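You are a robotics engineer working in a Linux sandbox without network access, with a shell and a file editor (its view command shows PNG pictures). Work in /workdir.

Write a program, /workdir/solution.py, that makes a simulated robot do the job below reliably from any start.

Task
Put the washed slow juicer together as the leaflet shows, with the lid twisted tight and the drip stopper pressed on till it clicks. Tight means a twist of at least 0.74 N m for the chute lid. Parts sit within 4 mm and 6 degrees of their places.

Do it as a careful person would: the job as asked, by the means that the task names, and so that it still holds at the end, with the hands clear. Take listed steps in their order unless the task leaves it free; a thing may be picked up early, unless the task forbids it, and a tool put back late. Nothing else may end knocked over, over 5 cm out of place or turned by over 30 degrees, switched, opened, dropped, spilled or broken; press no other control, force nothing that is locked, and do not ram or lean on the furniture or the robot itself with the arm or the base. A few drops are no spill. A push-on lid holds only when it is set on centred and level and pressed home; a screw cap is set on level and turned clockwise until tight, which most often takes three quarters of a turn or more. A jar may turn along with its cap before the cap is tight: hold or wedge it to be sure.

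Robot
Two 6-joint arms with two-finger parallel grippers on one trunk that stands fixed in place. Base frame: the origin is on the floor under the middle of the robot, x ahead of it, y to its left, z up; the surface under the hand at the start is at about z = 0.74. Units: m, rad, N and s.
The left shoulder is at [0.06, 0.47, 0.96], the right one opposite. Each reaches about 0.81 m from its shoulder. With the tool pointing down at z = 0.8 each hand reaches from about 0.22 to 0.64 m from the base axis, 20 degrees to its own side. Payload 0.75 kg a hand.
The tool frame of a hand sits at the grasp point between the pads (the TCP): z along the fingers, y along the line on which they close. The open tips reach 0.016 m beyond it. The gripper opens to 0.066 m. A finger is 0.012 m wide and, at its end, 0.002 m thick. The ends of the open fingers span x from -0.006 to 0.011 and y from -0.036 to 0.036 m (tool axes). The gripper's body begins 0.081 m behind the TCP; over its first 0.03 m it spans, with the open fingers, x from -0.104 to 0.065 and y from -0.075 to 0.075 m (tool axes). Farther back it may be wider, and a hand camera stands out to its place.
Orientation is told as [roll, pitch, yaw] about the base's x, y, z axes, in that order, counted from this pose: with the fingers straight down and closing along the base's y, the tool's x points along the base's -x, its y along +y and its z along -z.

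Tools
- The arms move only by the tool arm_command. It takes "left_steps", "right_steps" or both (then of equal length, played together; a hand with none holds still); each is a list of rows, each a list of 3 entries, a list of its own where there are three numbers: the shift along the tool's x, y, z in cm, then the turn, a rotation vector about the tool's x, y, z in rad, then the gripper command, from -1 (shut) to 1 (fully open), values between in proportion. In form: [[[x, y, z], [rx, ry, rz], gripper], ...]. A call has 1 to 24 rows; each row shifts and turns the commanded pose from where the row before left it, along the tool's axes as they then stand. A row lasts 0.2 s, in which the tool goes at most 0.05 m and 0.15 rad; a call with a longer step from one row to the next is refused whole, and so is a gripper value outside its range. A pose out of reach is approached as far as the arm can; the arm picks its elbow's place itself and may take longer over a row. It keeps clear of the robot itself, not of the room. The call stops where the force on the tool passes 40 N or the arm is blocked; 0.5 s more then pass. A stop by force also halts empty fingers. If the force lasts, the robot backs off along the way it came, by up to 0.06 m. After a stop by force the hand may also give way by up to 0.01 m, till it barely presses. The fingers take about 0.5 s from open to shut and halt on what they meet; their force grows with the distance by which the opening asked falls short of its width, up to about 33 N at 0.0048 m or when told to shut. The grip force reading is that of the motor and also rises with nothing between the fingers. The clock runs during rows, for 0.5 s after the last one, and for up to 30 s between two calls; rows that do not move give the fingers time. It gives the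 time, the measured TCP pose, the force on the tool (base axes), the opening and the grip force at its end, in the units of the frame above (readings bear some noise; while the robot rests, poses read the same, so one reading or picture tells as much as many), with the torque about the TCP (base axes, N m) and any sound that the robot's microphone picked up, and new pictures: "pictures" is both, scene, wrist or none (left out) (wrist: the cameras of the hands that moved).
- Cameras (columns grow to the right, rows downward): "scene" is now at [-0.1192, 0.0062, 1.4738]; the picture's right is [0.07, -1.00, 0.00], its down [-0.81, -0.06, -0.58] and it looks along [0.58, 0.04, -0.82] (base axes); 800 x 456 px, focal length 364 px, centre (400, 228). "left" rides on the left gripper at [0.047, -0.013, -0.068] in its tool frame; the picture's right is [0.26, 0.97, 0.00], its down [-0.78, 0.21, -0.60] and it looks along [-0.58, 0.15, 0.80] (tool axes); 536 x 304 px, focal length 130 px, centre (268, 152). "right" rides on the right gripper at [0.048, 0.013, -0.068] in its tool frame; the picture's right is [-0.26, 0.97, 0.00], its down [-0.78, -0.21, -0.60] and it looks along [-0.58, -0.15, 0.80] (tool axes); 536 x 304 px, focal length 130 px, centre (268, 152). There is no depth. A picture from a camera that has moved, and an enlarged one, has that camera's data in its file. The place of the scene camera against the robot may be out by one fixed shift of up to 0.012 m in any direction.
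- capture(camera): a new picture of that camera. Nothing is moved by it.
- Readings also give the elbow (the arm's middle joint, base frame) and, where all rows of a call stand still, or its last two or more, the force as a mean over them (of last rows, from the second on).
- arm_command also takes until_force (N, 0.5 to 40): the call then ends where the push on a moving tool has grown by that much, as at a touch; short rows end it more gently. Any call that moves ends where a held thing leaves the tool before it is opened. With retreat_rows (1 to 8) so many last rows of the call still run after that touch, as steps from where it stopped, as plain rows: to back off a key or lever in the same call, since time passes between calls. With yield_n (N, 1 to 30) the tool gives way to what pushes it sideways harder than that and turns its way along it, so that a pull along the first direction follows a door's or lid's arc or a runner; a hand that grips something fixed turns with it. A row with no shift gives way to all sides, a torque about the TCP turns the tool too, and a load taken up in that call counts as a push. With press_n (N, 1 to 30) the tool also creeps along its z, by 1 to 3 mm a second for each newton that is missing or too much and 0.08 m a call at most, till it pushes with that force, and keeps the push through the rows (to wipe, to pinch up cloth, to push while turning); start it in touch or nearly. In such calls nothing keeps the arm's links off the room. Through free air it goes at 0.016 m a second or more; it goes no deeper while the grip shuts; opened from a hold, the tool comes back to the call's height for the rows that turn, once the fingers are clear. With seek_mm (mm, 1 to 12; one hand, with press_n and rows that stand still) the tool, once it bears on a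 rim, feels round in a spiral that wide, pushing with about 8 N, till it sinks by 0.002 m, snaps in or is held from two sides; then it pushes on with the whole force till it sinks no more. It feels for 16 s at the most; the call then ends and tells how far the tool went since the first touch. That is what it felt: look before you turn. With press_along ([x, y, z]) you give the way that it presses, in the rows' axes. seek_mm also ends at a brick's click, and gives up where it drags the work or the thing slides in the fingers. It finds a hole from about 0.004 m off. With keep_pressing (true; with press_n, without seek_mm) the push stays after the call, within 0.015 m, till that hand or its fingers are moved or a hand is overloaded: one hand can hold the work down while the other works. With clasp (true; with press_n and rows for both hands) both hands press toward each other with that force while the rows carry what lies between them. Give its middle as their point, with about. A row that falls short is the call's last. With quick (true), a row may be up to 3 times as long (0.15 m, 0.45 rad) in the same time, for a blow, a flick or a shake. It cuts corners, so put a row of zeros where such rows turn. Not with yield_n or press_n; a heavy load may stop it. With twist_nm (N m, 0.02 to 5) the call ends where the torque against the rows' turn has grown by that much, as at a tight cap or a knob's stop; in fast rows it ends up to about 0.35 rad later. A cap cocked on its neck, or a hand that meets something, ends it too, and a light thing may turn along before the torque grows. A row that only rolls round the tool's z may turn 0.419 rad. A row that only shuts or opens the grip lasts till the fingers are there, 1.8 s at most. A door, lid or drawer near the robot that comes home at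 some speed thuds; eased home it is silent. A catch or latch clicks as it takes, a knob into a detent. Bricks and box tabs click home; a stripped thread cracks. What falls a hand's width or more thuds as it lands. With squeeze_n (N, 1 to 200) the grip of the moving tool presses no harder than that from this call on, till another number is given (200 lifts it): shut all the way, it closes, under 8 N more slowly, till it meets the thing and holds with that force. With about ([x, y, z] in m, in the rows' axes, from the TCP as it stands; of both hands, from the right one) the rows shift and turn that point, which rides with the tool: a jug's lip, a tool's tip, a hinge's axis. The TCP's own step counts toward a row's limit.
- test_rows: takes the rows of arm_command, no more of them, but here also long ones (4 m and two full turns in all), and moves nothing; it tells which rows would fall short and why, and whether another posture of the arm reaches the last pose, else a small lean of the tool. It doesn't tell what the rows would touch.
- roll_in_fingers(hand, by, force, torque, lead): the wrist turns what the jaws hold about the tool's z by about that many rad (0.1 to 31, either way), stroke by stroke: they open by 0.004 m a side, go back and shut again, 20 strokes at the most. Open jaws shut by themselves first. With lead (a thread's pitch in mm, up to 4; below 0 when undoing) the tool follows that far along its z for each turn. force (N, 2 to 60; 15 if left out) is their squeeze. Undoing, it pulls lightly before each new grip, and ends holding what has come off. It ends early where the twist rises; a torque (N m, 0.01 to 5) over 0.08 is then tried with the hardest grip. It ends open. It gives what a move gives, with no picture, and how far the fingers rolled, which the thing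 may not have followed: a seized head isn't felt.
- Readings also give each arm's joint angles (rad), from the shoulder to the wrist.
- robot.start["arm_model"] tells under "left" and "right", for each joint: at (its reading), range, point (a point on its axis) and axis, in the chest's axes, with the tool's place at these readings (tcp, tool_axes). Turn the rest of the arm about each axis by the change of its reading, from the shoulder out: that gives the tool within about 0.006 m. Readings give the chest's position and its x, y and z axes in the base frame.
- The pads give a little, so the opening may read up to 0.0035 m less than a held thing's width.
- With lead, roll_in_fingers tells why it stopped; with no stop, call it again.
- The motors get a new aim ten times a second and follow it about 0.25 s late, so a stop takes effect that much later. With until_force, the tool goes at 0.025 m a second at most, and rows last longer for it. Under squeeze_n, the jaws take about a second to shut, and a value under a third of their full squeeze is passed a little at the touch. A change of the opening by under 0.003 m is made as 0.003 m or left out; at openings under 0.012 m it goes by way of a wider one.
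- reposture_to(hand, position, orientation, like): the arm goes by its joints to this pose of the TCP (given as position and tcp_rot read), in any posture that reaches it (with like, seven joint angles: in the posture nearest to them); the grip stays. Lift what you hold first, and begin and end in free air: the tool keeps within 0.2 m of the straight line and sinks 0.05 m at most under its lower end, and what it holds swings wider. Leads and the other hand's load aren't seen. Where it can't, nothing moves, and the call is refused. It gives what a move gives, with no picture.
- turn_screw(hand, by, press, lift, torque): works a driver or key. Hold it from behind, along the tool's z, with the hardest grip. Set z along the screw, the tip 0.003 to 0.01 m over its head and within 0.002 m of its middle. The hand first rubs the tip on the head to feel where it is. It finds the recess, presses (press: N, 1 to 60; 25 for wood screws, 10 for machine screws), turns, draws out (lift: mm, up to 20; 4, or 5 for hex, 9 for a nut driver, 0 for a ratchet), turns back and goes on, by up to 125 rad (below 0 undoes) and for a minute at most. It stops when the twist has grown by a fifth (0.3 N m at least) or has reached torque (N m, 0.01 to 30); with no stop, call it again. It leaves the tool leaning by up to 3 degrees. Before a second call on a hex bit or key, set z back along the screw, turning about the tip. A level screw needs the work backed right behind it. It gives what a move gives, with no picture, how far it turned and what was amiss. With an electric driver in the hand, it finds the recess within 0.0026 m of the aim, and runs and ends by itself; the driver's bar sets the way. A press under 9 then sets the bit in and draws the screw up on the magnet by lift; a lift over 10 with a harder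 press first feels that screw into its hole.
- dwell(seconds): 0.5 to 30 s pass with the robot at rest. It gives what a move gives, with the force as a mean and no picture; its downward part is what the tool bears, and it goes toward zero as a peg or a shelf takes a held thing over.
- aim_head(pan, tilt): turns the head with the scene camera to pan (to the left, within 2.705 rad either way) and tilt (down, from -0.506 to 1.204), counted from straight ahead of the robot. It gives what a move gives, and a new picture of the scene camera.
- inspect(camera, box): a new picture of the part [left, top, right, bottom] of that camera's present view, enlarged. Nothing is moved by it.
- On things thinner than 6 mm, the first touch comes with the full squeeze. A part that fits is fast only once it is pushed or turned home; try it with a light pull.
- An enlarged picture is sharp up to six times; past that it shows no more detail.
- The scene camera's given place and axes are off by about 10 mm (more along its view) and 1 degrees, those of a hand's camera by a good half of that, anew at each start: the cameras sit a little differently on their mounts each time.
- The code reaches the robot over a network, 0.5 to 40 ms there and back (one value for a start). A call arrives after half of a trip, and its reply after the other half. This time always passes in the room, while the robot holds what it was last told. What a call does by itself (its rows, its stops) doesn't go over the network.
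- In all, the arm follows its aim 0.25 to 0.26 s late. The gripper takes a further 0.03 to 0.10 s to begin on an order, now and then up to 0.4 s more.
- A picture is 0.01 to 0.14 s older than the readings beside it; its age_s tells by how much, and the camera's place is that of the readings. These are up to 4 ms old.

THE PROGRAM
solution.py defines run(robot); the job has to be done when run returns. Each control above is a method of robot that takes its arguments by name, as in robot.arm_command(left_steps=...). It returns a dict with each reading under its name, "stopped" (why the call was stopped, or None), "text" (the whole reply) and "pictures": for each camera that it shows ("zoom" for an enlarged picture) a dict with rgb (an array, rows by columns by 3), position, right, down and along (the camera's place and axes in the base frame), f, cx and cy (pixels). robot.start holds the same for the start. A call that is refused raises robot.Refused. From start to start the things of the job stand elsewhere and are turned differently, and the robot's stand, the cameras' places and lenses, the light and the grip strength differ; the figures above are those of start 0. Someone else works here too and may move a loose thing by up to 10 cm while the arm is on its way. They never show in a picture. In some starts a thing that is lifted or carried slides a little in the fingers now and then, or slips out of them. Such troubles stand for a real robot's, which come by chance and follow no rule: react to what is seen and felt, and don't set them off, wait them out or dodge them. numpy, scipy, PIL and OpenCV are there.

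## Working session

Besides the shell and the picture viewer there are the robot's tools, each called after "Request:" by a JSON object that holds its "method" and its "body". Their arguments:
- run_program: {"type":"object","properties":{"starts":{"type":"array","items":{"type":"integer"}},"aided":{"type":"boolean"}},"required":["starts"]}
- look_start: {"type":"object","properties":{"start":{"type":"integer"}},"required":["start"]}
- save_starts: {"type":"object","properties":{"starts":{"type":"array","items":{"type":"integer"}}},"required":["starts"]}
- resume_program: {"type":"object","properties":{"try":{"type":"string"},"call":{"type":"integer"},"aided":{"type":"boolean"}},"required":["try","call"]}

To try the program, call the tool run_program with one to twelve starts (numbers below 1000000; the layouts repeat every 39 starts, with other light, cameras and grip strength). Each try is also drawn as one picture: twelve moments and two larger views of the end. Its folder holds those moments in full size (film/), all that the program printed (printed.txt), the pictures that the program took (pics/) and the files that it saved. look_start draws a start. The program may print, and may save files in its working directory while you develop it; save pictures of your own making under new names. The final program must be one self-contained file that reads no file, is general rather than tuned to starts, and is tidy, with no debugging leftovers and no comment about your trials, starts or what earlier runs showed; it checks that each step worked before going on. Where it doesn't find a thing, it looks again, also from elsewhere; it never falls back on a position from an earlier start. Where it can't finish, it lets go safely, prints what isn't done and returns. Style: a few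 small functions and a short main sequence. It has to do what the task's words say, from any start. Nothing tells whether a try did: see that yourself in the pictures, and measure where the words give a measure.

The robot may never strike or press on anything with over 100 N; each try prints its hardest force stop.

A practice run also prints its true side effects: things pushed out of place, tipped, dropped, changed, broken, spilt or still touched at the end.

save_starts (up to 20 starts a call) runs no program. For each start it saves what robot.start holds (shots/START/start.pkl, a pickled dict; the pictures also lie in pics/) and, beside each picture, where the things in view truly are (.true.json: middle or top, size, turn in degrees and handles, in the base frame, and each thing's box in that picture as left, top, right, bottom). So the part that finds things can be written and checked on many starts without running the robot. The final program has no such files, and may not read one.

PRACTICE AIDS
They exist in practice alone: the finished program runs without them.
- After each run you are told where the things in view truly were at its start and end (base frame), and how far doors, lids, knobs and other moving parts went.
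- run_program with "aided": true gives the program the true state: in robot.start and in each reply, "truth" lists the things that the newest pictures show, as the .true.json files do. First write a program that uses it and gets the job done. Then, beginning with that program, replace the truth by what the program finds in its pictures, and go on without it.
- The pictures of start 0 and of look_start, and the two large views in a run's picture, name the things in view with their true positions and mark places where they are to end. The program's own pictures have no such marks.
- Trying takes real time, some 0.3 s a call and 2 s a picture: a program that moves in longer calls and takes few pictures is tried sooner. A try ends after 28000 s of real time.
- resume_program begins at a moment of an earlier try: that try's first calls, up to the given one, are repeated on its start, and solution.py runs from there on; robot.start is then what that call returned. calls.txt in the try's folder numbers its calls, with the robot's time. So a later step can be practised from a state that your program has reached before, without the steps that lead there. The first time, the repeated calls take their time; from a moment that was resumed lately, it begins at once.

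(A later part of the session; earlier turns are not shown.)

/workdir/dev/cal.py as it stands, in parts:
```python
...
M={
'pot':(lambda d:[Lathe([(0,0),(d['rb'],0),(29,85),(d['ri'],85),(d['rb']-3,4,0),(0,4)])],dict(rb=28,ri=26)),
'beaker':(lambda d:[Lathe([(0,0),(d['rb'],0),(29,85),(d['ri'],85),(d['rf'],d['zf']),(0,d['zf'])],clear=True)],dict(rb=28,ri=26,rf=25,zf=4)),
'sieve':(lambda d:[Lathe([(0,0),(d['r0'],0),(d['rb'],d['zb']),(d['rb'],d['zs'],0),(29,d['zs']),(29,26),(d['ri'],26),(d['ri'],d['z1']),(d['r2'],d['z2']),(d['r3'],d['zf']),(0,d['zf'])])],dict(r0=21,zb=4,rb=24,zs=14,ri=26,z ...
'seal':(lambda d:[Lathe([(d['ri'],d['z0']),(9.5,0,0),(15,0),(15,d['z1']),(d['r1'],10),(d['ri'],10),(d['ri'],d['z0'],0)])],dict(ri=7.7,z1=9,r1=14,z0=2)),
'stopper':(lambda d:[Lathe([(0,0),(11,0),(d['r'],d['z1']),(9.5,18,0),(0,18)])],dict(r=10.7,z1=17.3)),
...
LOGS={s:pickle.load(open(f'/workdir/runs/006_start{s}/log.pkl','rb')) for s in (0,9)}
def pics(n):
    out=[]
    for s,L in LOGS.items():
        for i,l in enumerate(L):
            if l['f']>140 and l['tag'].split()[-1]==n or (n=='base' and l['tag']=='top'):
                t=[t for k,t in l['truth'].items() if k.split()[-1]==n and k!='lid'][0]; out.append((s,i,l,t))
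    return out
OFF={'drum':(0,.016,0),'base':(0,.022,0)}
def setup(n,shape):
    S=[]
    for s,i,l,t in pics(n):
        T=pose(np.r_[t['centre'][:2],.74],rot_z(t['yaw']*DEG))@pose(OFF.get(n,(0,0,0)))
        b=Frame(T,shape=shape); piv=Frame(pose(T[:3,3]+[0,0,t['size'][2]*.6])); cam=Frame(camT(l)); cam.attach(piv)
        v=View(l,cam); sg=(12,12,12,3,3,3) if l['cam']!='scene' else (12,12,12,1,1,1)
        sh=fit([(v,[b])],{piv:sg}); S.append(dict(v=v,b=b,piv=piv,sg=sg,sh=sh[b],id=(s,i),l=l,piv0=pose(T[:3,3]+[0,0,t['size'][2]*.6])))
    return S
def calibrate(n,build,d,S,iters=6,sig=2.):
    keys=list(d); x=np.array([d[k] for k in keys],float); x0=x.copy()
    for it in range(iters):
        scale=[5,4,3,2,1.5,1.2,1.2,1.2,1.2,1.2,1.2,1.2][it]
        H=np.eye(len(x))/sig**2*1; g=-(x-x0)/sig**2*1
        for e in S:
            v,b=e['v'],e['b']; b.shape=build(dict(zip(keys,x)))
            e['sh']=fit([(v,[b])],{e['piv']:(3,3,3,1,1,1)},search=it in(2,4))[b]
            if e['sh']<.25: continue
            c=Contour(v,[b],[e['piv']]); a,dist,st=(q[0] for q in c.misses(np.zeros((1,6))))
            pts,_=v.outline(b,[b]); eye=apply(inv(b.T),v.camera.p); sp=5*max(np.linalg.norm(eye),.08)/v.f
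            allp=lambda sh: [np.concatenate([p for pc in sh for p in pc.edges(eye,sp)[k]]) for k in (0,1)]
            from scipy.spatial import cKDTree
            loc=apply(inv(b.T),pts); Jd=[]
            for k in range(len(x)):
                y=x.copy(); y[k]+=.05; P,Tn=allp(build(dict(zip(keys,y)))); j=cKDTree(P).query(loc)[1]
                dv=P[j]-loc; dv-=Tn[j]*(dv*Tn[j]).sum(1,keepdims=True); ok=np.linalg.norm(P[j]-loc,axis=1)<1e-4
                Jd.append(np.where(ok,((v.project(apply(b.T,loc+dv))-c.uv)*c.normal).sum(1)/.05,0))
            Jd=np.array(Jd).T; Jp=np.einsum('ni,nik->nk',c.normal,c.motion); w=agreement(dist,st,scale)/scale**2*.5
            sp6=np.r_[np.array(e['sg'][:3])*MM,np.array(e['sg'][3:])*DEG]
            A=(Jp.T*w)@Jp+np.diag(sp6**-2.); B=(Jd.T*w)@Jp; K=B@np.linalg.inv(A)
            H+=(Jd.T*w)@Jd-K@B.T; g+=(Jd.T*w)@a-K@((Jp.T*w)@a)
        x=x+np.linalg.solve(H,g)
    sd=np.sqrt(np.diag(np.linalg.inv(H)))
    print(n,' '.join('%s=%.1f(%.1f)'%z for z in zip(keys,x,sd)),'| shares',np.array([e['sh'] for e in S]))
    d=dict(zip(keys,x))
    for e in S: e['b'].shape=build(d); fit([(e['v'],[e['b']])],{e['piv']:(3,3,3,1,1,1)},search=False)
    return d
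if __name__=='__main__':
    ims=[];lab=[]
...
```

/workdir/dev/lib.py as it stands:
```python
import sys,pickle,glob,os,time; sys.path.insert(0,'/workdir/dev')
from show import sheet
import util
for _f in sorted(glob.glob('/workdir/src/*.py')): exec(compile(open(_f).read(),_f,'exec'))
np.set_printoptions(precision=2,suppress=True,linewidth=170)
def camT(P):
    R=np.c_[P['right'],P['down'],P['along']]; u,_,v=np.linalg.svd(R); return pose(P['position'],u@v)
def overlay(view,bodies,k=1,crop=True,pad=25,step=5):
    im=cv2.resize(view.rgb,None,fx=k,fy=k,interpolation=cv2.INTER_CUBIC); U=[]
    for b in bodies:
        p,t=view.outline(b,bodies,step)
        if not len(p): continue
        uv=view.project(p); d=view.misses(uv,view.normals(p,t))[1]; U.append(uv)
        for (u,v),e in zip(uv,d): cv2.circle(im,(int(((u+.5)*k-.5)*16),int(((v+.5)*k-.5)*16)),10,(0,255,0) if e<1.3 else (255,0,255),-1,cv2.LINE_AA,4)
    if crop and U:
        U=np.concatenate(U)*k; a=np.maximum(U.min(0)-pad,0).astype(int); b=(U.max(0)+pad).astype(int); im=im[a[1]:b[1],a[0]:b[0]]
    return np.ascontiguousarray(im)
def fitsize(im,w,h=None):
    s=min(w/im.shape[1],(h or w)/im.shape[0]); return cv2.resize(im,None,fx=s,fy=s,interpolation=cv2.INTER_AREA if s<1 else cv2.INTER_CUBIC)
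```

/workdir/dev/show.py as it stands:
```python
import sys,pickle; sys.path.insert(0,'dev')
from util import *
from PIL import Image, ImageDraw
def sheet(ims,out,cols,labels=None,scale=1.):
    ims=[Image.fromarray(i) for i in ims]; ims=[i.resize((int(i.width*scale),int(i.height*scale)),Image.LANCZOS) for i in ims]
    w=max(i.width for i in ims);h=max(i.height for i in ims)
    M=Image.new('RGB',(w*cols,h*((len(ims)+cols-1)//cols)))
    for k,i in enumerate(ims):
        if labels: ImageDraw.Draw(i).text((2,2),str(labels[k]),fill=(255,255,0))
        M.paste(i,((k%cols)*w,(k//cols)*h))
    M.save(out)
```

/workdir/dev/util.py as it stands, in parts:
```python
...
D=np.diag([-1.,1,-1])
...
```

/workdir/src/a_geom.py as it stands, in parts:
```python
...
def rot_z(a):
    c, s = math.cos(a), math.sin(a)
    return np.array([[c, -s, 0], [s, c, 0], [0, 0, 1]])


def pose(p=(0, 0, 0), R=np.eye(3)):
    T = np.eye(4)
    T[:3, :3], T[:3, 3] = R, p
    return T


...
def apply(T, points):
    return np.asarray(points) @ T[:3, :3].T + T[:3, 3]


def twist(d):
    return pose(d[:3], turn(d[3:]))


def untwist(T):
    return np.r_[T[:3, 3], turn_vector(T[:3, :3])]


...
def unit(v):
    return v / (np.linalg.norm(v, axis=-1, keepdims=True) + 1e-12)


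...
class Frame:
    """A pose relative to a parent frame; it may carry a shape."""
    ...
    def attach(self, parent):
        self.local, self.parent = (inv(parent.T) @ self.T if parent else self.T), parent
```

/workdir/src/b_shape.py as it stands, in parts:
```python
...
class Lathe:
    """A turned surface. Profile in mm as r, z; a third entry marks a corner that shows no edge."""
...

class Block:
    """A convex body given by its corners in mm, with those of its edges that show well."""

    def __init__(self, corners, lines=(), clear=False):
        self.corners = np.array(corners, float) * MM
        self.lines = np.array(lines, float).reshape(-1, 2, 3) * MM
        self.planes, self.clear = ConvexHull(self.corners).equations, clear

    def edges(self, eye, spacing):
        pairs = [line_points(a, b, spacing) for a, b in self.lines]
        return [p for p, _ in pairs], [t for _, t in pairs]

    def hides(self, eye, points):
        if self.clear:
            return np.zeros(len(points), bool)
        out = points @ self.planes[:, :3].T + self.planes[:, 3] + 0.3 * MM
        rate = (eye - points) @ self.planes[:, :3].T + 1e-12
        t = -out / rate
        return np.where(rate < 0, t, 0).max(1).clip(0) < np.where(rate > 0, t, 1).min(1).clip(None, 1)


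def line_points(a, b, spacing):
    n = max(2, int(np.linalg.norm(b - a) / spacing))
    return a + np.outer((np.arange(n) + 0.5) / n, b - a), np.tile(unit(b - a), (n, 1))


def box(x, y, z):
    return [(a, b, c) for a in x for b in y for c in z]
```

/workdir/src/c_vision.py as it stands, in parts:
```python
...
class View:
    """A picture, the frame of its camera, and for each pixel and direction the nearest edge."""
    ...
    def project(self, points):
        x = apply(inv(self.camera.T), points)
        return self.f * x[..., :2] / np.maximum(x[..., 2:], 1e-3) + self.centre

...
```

View /workdir/view/a.png

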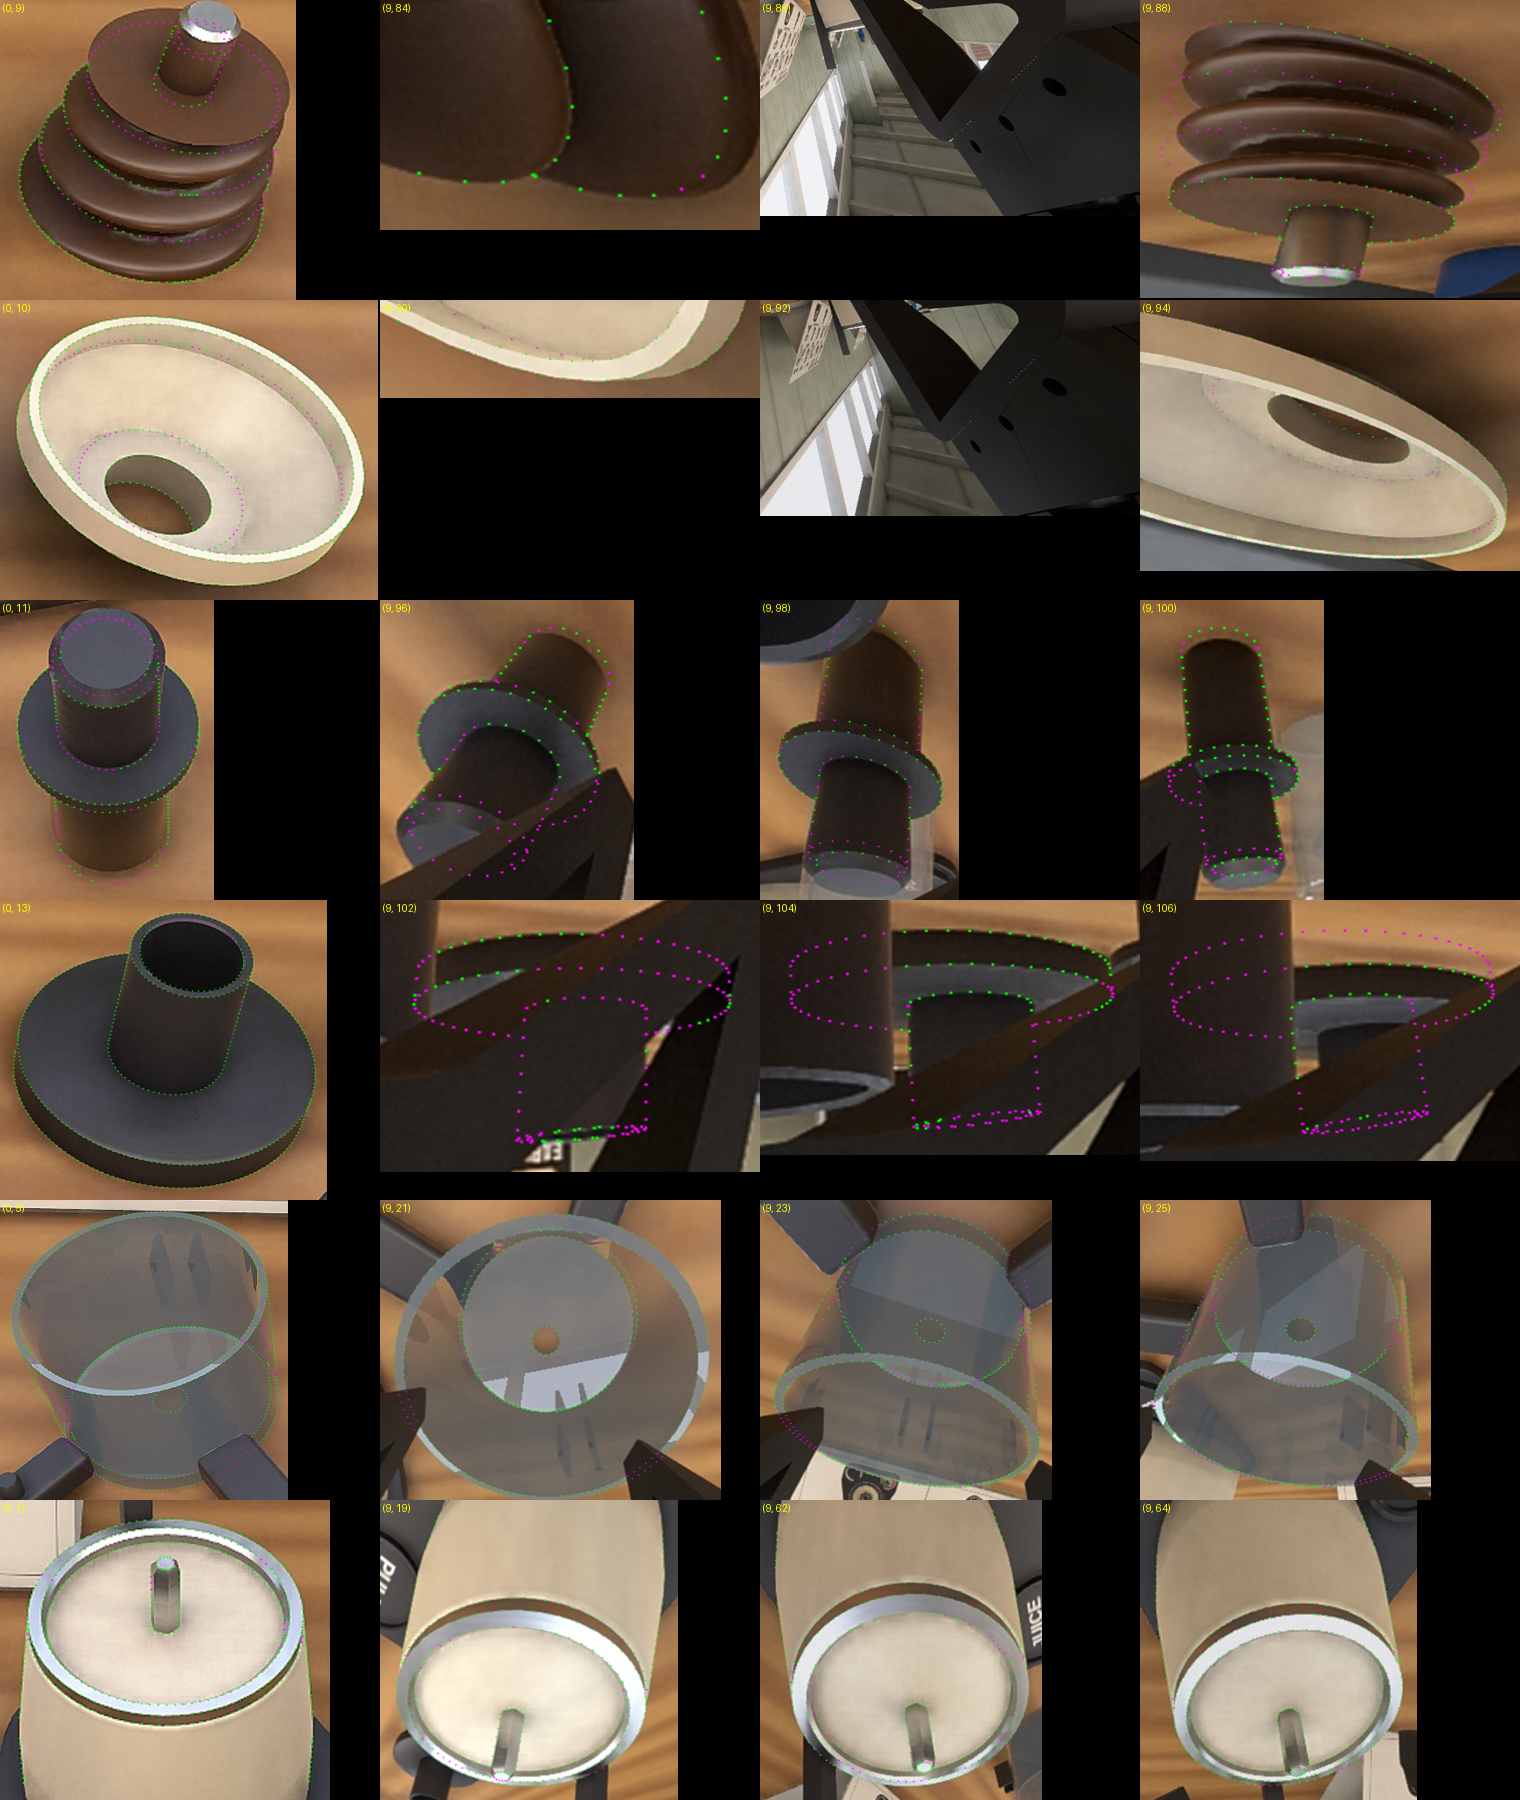

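```bash
cd /workdir/dev; export OMP_NUM_THREADS=1 OPENBLAS_NUM_THREADS=1; python3 - <<'EOF'
from cal import *
for i in range(76,108,4):
    l=LOGS[9][i]; print(i,l['tag'],l['r']['right_position'],np.array(l['r']['right_joint angles']),l['truth'][l['tag']]['centre'])
LOGS[9]=LOGS[9][:83]; LOGS[13]=pickle.load(open('/workdir/runs/006_start13/log.pkl','rb'))[:70]
M['pusher']=(lambda d:[Lathe([(0,0),(d['ra'],0),(d['rb'],d['za']),(d['rb'],d['z0'],0),(24,d['z0']),(24,d['z1']),(d['rt'],d['z1']),(d['rt'],d['z2']),(d['r3'],92),(0,92)])],dict(ra=12,za=4,rb=15,z0=50,z1=54,rt=14.5,z2=88,r3=12))
M['auger']=(lambda d:[Lathe([(0,0),(22,0,0),(36,10,0),(d['rd']-1,d['zd']-2,0),(d['rd'],d['zd']),(d['rp'],d['zd']),(d['rp'],d['zq']),(d['rq'],76),(0,76)])],dict(rd=27,zd=56,rp=8,zq=74,rq=6))
M['hopper']=(lambda d:[Lathe([(d['rh'],0),(20,0,0),(22,14,0),(d['ro'],d['z1']),(52,46),(d['ri'],46),(d['ri'],d['z2']),(d['r3'],d['z3']),(d['rh'],d['z4']),(d['rh'],0,0)])],dict(rh=17,ro=52,z1=34,ri=49,z2=36,r3=28,z3=16,z4=15))
ims=[]
for n in ('pusher','auger','hopper','lid'):
    build,d=M[n]; S=setup(n,build(d)); d=calibrate(n,build,d,S,9)
    if n in('pusher','auger'):
        for e in S[:4]: ims.append(fitsize(overlay(e['v'],[e['b']],2,pad=45),380,300))
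sheet(ims,'/workdir/view/a.png',4)
EOF
cat > rect.py <<'EOF'
from lib import *
def rectify(v,T,xr,yr,k=4):
    x,y=np.meshgrid(np.arange(*xr,1/k),np.arange(yr[1],yr[0],-1/k)); P=apply(T,np.stack([x,y,0*x],-1)*MM); uv=v.project(P).astype(np.float32)
    im=cv2.remap(v.rgb,uv[...,0],uv[...,1],cv2.INTER_CUBIC); im=(255*(im/255.)**.6).astype(np.uint8)
    for a in range(xr[0]//10*10+10,xr[1],10):
        for b in range(yr[0]//10*10+10,yr[1],10): cv2.circle(im,(int((a-xr[0])*k),int((yr[1]-b)*k)),2 if a%50==0 and b%50==0 else 1,(0,255,255) if a and b else (255,0,0),-1)
    return im
EOF
cat > models0.py <<'EOF'
from lib import *
SH=dict(pot=[Lathe([(0,0),(29,0),(29,85),(26,85),(26,4,0),(0,4)])],
 beaker=[Lathe([(0,0),(29,0),(29,85),(26,85),(26,4),(0,4)],clear=True)],
 sieve=[Lathe([(0,0),(21,0),(23.5,3),(23.5,14,0),(29,14),(29,26),(26,26),(26,17),(21,17),(21,3.5),(0,3.5)])],
 cage=[Lathe([(50,54),(54,54),(54,66),(50,66),(50,54,0)]),Lathe([(45.3,0),(49,0),(49,6),(45.3,6),(45.3,0,0)])],
 basket=[Lathe([(20,0),(43.2,0),(44.4,9.5),(48.1,56),(49,68),(45.6,68),(44.9,56),(41.3,9.5),(40.6,3.5),(20,3.5),(20,0,0)])],
 lid=[Lathe([(0,12),(62,12,0),(62,0,0),(65,0),(65,15),(25.5,16),(25.5,75),(21.5,75),(21.5,12,0)])],
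 seal=[Lathe([(7.6,1.5),(9.5,0,0),(15,0),(15,8.8),(14,10),(7.6,10),(7.6,1.5,0)])],
 hopper=[Lathe([(17,0),(20,0,0),(22,14,0),(52,34),(52,46),(49,46),(49,36,0),(28,16,0),(17,15),(17,0,0)])])
def scene_cal(L):
    ls=[l for l in L[:17] if l['cam']=='scene']; cam=Frame(camT(ls[0])); S=[];free={}
    for l in ls:
        n=l['tag'].split()[-1]
        if n in SH:
            t=l['truth'][l['tag']]; b=Frame(pose(np.r_[t['centre'][:2],.74]),shape=SH[n]); v=View(l,cam); S.append((v,[b]))
            c0=cam.local; fit([S[-1]],{b:(15,15,10,0,0,0)}); dlt=b.p-np.r_[t['centre'][:2],.74]; free[b]=(v.project(b.p),np.r_[t['centre'][:2],.74],v)
    from scipy.optimize import least_squares
    c0=cam.local
    def res(x):
        cam.local=c0@twist(x); return np.concatenate([v.project(p)-uv for uv,p,v in free.values()]+[x*[100,100,100,50,50,50]])
    res(least_squares(res,np.zeros(6)).x)
    for b,(uv,p,v) in free.items(): b.local=pose(p)
    sh=fit(S,{cam:(3,3,3,.3,.3,.3),**{b:(.4,.4,0,0,0,0) for b in free}},search=False)
    print('cam',untwist(inv(c0)@cam.local)*[1e3,1e3,1e3,57,57,57],np.array(list(sh.values())),'res',np.array([(b.p-free[b][1])[:2]*1e3 for b in free]).std(0))
    return cam,{l['tag'].split()[-1]:View(l,cam) for l in ls},ls[0]['truth']
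EOF
python3 - <<'EOF'
from rect import *
from models0 import *
L=pickle.load(open('/workdir/runs/006_start9/log.pkl','rb'))
cam,V,truth=scene_cal(L)
t=truth['juicer motor base']; T=pose(np.r_[t['centre'][:2],.74],rot_z(t['yaw']*DEG))
b=Frame(T@pose([0,.022,0]),shape=[Lathe([(72,12,0),(71.8,50,0),(63.2,119),(62.7,125),(56.6,125),(54.5,118),(6.4,118),(6.4,153,0),(4.1,156),(0,156)])])
fit([(V['top'],[b])],{b:(10,10,10,0,0,0)}); print(apply(inv(T),b.p)*1e3); T2=pose(np.r_[b.p[:2],.74],T[:3,:3])
t=truth['juicer drum']; D=pose(np.r_[t['centre'][:2],.74],rot_z(t['yaw']*DEG))
d=Frame(D@pose([0,.016,0]),shape=[Lathe([(8.5,0,0),(54.8,0),(61,80),(57.5,80),(51.4,4.5),(8.5,4.5)],clear=True)])
fit([(V['drum'],[d])],{d:(10,10,10,0,0,0)}); print(apply(inv(D),d.p)*1e3)
sheet([rectify(V['base'],T2@pose([0,0,.012]),(-125,125),(-135,95),3),rectify(V['drum'],d.T@pose([0,0,.025]),(-100,100),(-120,110),3)],'/workdir/view/b.png',2)
EOF
```

```text
76 pulp pot [0.3153, -0.3485, 0.8593] [ 0.42 -0.22  0.    2.73  1.02  0.04 -1.06] [0.353, -0.33, 0.782]
80 froth sieve [0.2418, -0.2217, 0.8635] [ 0.57  0.04  0.    2.4   0.89  0.79 -2.07] [0.309, -0.132, 0.753]
84 juicer auger [0.6012, -0.1981, 0.8615] [ 0.44  0.94  0.    0.74  0.08  1.31 -0.36] [0.635, -0.416, 0.778]
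88 juicer auger [0.553, -0.2145, 0.8489] [ 0.51  0.52  0.    1.71 -0.32  0.3   0.51] [0.635, -0.416, 0.778]
92 fruit hopper [0.5347, -0.3913, 0.8445] [-0.08  0.49  0.    1.79  0.92  0.82 -1.84] [0.503, -0.504, 0.763]
96 fruit pusher [0.2875, -0.2234, 0.8578] [ 0.79  0.07  0.    2.24  0.1   0.67 -0.62] [0.376, -0.232, 0.786]
100 fruit pusher [0.2537, -0.2613, 0.8513] [ 0.8  -0.17  0.    2.78  2.93  0.14 -2.95] [0.376, -0.232, 0.786]
104 chute lid [0.2744, -0.2461, 0.8215] [ 0.7   0.11  0.    2.77  2.81  0.54 -3.06] [0.576, -0.252, 0.777]
pusher ra=12.0(2.0) za=1.0(0.8) rb=14.9(0.1) z0=50.3(0.4) z1=54.1(0.3) rt=14.8(0.1) z2=87.5(0.2) r3=12.0(0.1) | shares [0.78 0.74 0.87 0.73 0.81 0.74]
auger rd=29.4(0.2) zd=54.3(0.2) rp=8.8(0.1) zq=76.1(0.2) rq=8.8(0.1) | shares [0.89 0.8  0.   0.73 0.87 0.89]
hopper rh=17.1(0.1) ro=52.0(0.1) z1=34.0(0.2) ri=48.8(0.1) z2=35.5(0.1) r3=28.0(2.0) z3=16.0(2.0) z4=14.9(0.1) | shares [0.97 0.98 0.99 0.99 0.99 0.98]
lid z1=14.9(0.1) z2=16.2(0.2) rc=25.4(0.1) ro=25.6(0.1) ri=21.6(0.1) | shares [0.96 0.89 0.92 0.95 0.98 0.97]
cam [ -0.03   6.5  -12.56   0.09  -0.53   0.18] [0.78 0.89 0.98 0.92 0.94 0.98 1.   0.93] res [0.25 0.72]
[ 0.25 20.18  6.04]
[ -4.47  19.41 -10.31]
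```

View /workdir/view/a.png

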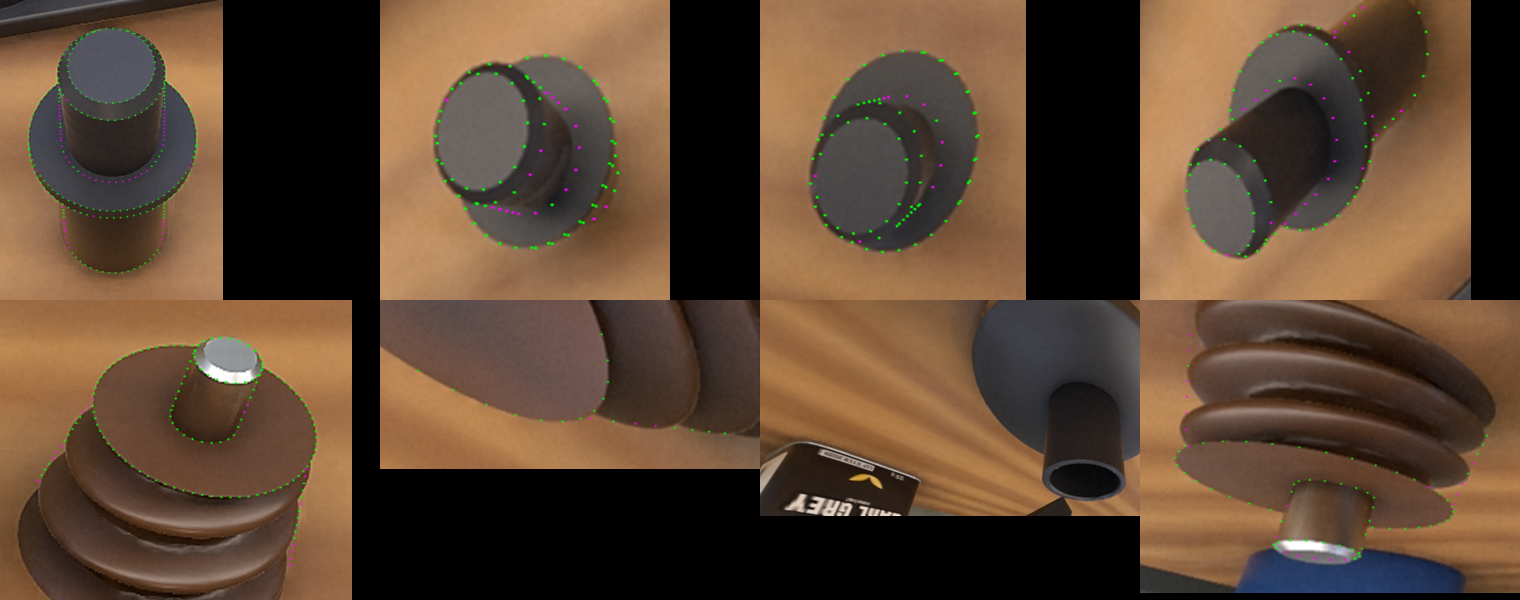

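View /workdir/view/b.png

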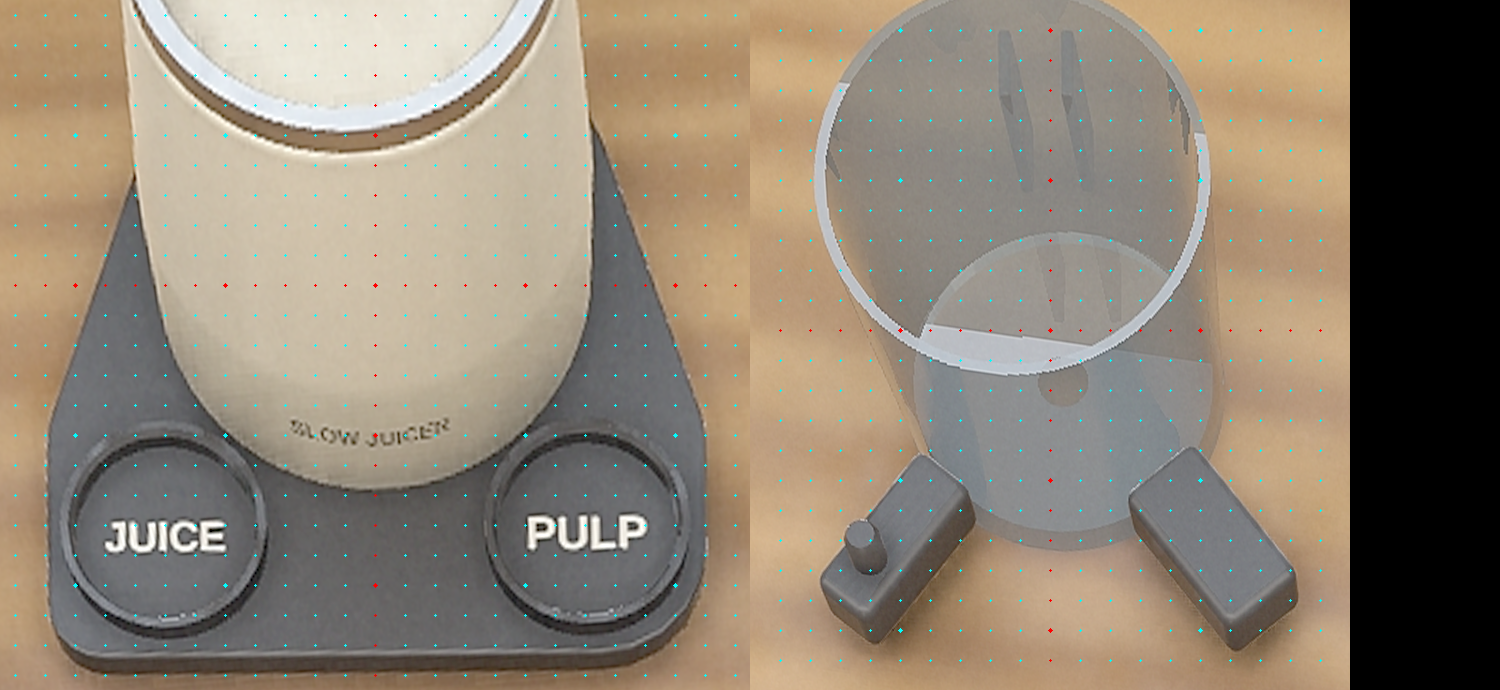

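```bash
cd /workdir; python3 - <<'EOF'
s=open('src/b_shape.py').read()
a=s.index('class Block:'); b=s.index('def line_points')
s=s[:a]+'''class Block:
    """A convex body: its corners in mm, grown all round by a radius. Only its outline counts as an edge."""

    def __init__(self, corners, radius=0, shown=True):
        self.corners, self.radius, self.shown = np.array(corners, float) * MM, radius * MM, shown
        hull = ConvexHull(self.corners)
        self.planes = hull.equations
        self.seams = np.array([(a, b, *np.delete(hull.simplices[a], k))
                               for a, row in enumerate(hull.neighbors) for k, b in enumerate(row) if a < b])

    def edges(self, eye, spacing):
        facing = self.planes @ np.r_[eye, 1] > 0
        points, tangents = [], []
        for a, b, i, j in self.seams if self.shown else ():
            if facing[a] != facing[b] and np.linalg.norm(self.corners[i] - self.corners[j]) > spacing:
                p, t = line_points(self.corners[i], self.corners[j], spacing)
                out = unit(np.cross(t[0], p[0] - eye))
                points.append(p + out * self.radius * np.sign(out @ (p[0] - self.corners.mean(0))))
                tangents.append(t)
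        return points, tangents

    def hides(self, eye, points):
        out = points @ self.planes[:, :3].T + self.planes[:, 3] + 0.3 * MM - 0.7 * self.radius
        rate = (eye - points) @ self.planes[:, :3].T + 1e-12
        t = -out / rate
        return np.where(rate < 0, t, 0).max(1).clip(0) < np.where(rate > 0, t, 1).min(1).clip(None, 1)


'''+s[b:]+'''

def spoke(angle, corners):
    """Corners given along x, turned to point at this many degrees."""
    return np.array(corners) @ rot_z(angle * DEG).T


def mirrored(corners):
    return [(s * x, y, z) for x, y, z in corners for s in (1, -1)]
'''
open('src/b_shape.py','w').write(s)
EOF
cd dev; cat > cal2.py <<'EOF'
from cal import *
LOGS[9]=LOGS[9][:83]; LOGS[13]=pickle.load(open('/workdir/runs/006_start13/log.pkl','rb'))[:70]
M['pusher']=(lambda d:[Lathe([(0,0),(d['rb'],0),(d['rb'],d['z0'],0),(24,d['z0']),(24,d['z1']),(d['rs'],d['z1']),(d['rt'],d['z2']),(d['r3'],92),(0,92)])],dict(rb=14.5,z0=50,z1=54,rs=13,rt=15,z2=87.5,r3=12))
M['auger']=(lambda d:[Lathe([(0,0),(22,0,0),(26,10,0),(d['rd']-2,d['zd']-2,0),(d['rd'],d['zd']),(d['rp'],d['zd']),(d['rp'],d['zq']),(d['rq'],76),(0,76)])],dict(rd=29,zd=53,rp=8.8,zq=74,rq=7))
M['hopper']=(lambda d:[Lathe([(d['rh'],0),(20,0,0),(22,14,0),(d['ro'],d['z1']),(52,46),(d['ri'],46),(d['ri'],d['z2']),(28,16,0),(d['rh'],d['z4']),(d['rh'],0,0)])],dict(rh=17,ro=52,z1=34,ri=49,z2=36,z4=15))
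def drum(d):
    return [Lathe([(d['rh'],0,0),(d['rb'],0),(d['ro'],d['h']),(d['ri'],d['h']),(d['rf'],d['zf']),(d['rh'],d['zf'])],clear=True),
      Block(spoke(d['a1'],box((56,d['e1']),(-d['w1'],d['w1']),(d['b1'],d['t1']))),2.5),Block(spoke(d['a2'],box((56,d['e2']),(-d['w2'],d['w2']),(d['b2'],d['t2']))),2.5),
      Lathe([(d['pr'],d['t1']+2.5),(d['pr'],d['pz']),(0,d['pz'])],at=spoke(d['a1'],(d['pd'],0,0))[:2])]
M['drum']=(drum,dict(rh=8.5,rb=54.5,ro=60.5,h=79.5,ri=57,rf=51,zf=4.5,a1=-130,a2=-50,e1=108,e2=108,w1=8.5,w2=11.5,b1=8,t1=19,b2=8,t2=21,pr=5,pz=32,pd=96))
def base(d):
    pl=[(d['x1'],d['y0']),(d['xa'],d['ya']),(d['x0'],d['y1']),(d['x0'],d['y2']),(d['x2'],d['y3']),(40,80)]
    return [Lathe([(d['r0'],d['zp'],0),(d['r1'],d['z1'],0),(d['r2'],d['z2']),(d['ro'],d['z3']),(d['ri'],d['z3']),(d['rj'],d['z4']),(d['rs'],d['z4']),(d['rs'],d['z6']-3,0),(d['rt'],d['z6']),(0,d['z6'])]),
      Block(mirrored([(x,y,z) for x,y in pl for z in (2.5,d['zp']-2.5)]),2.5),
      Block(mirrored([(d['pw'],y,z) for y in (d['py0'],d['py1']) for z in (30,d['pz'])]+[(d['pt'],y,d['ph']) for y in (d['py0'],d['py1'])])),
      *[Lathe([(d['so'],d['zp']),(d['so'],d['sz']),(d['si'],d['sz']),(d['sj'],d['zp'])],at=(k*d['sx'],d['sy'])) for k in (1,-1)]]
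M['base']=(base,dict(r0=72,r1=72,z1=50,r2=63.2,z2=123,ro=62.7,z3=129,ri=56.6,rj=54.5,z4=122,rs=6.4,rt=4.1,z6=160,zp=12,x1=88,y0=-120,xa=102,ya=-114,x0=107.5,y1=-100,y2=-47,x2=62,y3=62,pw=6,py0=68,py1=80,pz=172,pt=2.5,ph=182,so=34.5,si=31.5,sj=31,sz=17,sx=69.4,sy=-82.7))
OFF.update(drum=(-.002,.012,0),base=(0,.020,0))
def scene_cam(L):
    from models0 import SH
    ls=[l for l in L[:17] if l['cam']=='scene']; cam=Frame(camT(ls[0])); c0=cam.local; O=[]
    for l in ls:
        n=l['tag'].split()[-1]
        if n in SH:
            t=l['truth'][l['tag']]; b=Frame(pose(np.r_[t['centre'][:2],.74]),shape=SH[n]); v=View(l,cam)
            fit([(v,[b])],{b:(15,15,10,.5,.5,0)}); m=[0,0,t['size'][2]*.6]; O.append((v.project(apply(b.T,m)),np.r_[t['centre'][:2],.74]+m,v,b,apply(inv(c0),apply(b.T,m)),n))
    def res(x):
        cam.local=c0@twist(x); return np.concatenate([(v.project(p)-uv)/v.f*3000 for uv,p,v,*_ in O]+[x*[100,100,100,50,50,50]])
    o=least_squares(res,np.zeros(6)); res(o.x)
    print('cam',o.x*[1e3,1e3,1e3,57,57,57],'rms',o.fun[:-6].std().round(2),'range error %',[(n,round(100*(np.linalg.norm(x)/np.linalg.norm(p-cam.p)-1),2)) for _,p,_,_,x,n in O].__repr__().replace('np.float64',''))
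    return cam.local
CAM={s:scene_cam(L) for s,L in LOGS.items()}
def setup2(n,shape):
    S=[]
    for s,i,l,t in pics(n):
        T=pose(np.r_[t['centre'][:2],.74],rot_z(t['yaw']*DEG))@pose(OFF.get(n,(0,0,0)))
        sc=l['cam']=='scene'
        b=Frame(T,shape=shape); piv=Frame(pose(T[:3,3]+[0,0,t['size'][2]*.6])); cam=Frame(CAM[s] if sc else camT(l)); cam.attach(piv)
        v=View(l,cam); sg=(12,12,12,3,3,3) if not sc else ((.5,.5,.3,.03,.03,.4) if n not in OFF else (1.5,1.5,.3,.03,.03,.4))
        sh=fit([(v,[b])],{piv:sg}); S.append(dict(v=v,b=b,piv=piv,sg=sg,sh=sh[b],id=(s,i),l=l,piv0=pose(T[:3,3]+[0,0,t['size'][2]*.6])))
    return S
if __name__=='__main__':
    ims=[];lab=[]
    for n in sys.argv[1:]:
        build,d=M[n]
        if n=='base':
            for L in LOGS.values():
                for l in L:
                    if l['tag']=='seats': l['tag']='base'
        S=setup2(n,build(d)); d=calibrate(n,build,d,S,12,3.)
        print('  scene offsets',[(inv(e['b'].T)@e['piv0']@inv(e['piv'].local)@e['b'].T)[:3,3]*1e3 for e in S if e['l']['cam']=='scene'])
        pickle.dump(d,open(f'dims_{n}.pkl','wb'))
        if n in OFF:
          for e in S[:6]: ims.append(fitsize(overlay(e['v'],[e['b']],2),530,400)); lab.append(e['id'])
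    if ims: sheet(ims,'/workdir/view/a.png',3,lab)
EOF
python3 - <<'EOF'
s=open('cal.py').read()
s=s.replace("e['sh']=fit([(v,[b])],{e['piv']:(3,3,3,1,1,1)},search=it in(2,4))[b]","""
            if e['l']['cam']=='scene': e['piv'].local=e['piv0']; e['sh']=fit([(v,[b])],{e['piv']:e['sg']},search=True)[b]
            else: e['sh']=fit([(v,[b])],{e['piv']:(3,3,3,1,1,1)},search=it in(2,4))[b]""")
s=s.replace("    for e in S: e['b'].shape=build(d); fit([(e['v'],[e['b']])],{e['piv']:(3,3,3,1,1,1)},search=False)","    for e in S: e['b'].shape=build(d)")
open('cal.py','w').write(s)
EOF
export OMP_NUM_THREADS=1 OPENBLAS_NUM_THREADS=1; python3 cal2.py pusher auger lid > o1.txt & python3 cal2.py drum base; wait; tail -n +4 o1.txt
```

```text
cam [-7.86  6.11 12.16  0.58  0.21  0.07] rms 0.72 range error % [('beaker', (0.22)), ('pot', (0.64)), ('sieve', (0.24)), ('seal', (-0.18)), ('cage', (-0.01)), ('basket', (0.63)), ('hopper', (0.17)), ('lid', (0.36))]
cam [ -0.32   9.31 -10.63   0.27  -0.51   0.18] rms 0.93 range error % [('beaker', (0.37)), ('pot', (0.67)), ('sieve', (0.29)), ('seal', (-0.42)), ('cage', (0.01)), ('basket', (0.69)), ('hopper', (0.18)), ('lid', (0.44))]
cam [ 2.99  3.77 18.72  0.13 -0.83  0.46] rms 0.71 range error % [('beaker', (0.32)), ('pot', (0.48)), ('sieve', (0.26)), ('seal', (0.05)), ('cage', (0.02)), ('basket', (0.57)), ('hopper', (0.22)), ('lid', (0.46))]
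drum rh=8.4(0.1) rb=54.1(0.0) ro=60.1(0.0) h=78.4(0.1) ri=56.7(0.0) rf=50.6(0.0) zf=4.2(0.1) a1=-128.9(0.3) a2=-50.8(0.2) e1=109.1(0.2) e2=108.9(0.2) w1=8.6(0.2) w2=12.2(0.1) b1=10.0(0.4) t1=18.6(0.4) b2=10.2(0.3) t2=20.2(0.3) pr=4.7(0.1) pz=32.7(0.3) pd=95.0(0.1) | shares [0.85 0.79 0.68 0.9  0.86 0.84 0.75 0.76 0.84 0.75 0.7  0.71]
  scene offsets [array([-0.27, -0.75,  0.3 ]), array([ 0.08, -0.94,  0.  ]), array([-0.26, -0.76, -0.01])]
base r0=71.7(0.7) r1=72.2(0.4) z1=50.3(3.0) r2=63.6(0.1) z2=121.5(0.2) ro=63.1(0.0) z3=127.3(0.2) ri=56.9(0.0) rj=54.7(0.1) z4=120.2(0.2) rs=6.4(0.1) rt=4.2(0.1) z6=158.0(0.2) zp=11.6(0.3) x1=91.9(1.4) y0=-123.0(0.2) xa=103.9(0.3) ya=-119.1(0.7) x0=107.4(0.1) y1=-102.9(1.5) y2=-49.2(0.4) x2=70.4(0.3) y3=55.3(0.7) pw=6.9(0.1) py0=65.8(0.3) py1=79.1(0.3) pz=170.8(0.7) pt=2.8(0.3) ph=180.6(0.4) so=34.0(0.0) si=31.5(0.0) sj=33.2(0.1) sz=17.5(0.3) sx=70.0(0.0) sy=-86.9(0.1) | shares [0.93 0.97 0.94 0.91 0.83 0.81 0.93 0.91 0.97 0.92 0.94 0.8  0.82 0.95 0.88 0.97 0.93 0.9  0.77 0.83 0.91]
  scene offsets [array([0.43, 3.36, 0.25]), array([0.38, 3.29, 0.37]), array([0.51, 3.42, 0.25]), array([-0.15,  3.69,  0.09]), array([-0.08,  3.41,  0.23]), array([-0.12,  3.71,  0.08]), array([0.65, 3.47, 0.19]), array([ 0.69,  3.89, -0.17]), array([0.64, 3.54, 0.01])]
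pusher rb=14.8(0.1) z0=50.1(0.2) z1=53.9(0.2) rs=12.9(0.1) rt=14.9(0.1) z2=87.8(0.2) r3=12.0(0.1) | shares [0.92 0.89 0.98 0.86 0.96 0.94]
  scene offsets [array([-0.1 ,  0.11, -0.07]), array([0.42, 0.1 , 0.01]), array([ 0.29, -0.5 ,  0.08])]
auger rd=29.7(0.1) zd=51.9(0.2) rp=8.9(0.1) zq=73.8(0.2) rq=6.9(0.2) | shares [0.79 0.64 0.   0.74 0.78 0.81]
  scene offsets [array([-0.64, -0.6 ,  0.27]), array([0.05, 0.28, 0.11]), array([ 0.27,  0.04, -0.1 ])]
lid z1=14.8(0.1) z2=16.1(0.2) rc=25.4(0.1) ro=25.6(0.1) ri=22.2(0.1) | shares [0.96 0.9  0.92 0.9  0.93 0.95]
  scene offsets [array([ 0.06,  0.54, -0.33]), array([-0.5 , -0.44, -0.38]), array([-0.39, -0.4 , -0.57])]
```

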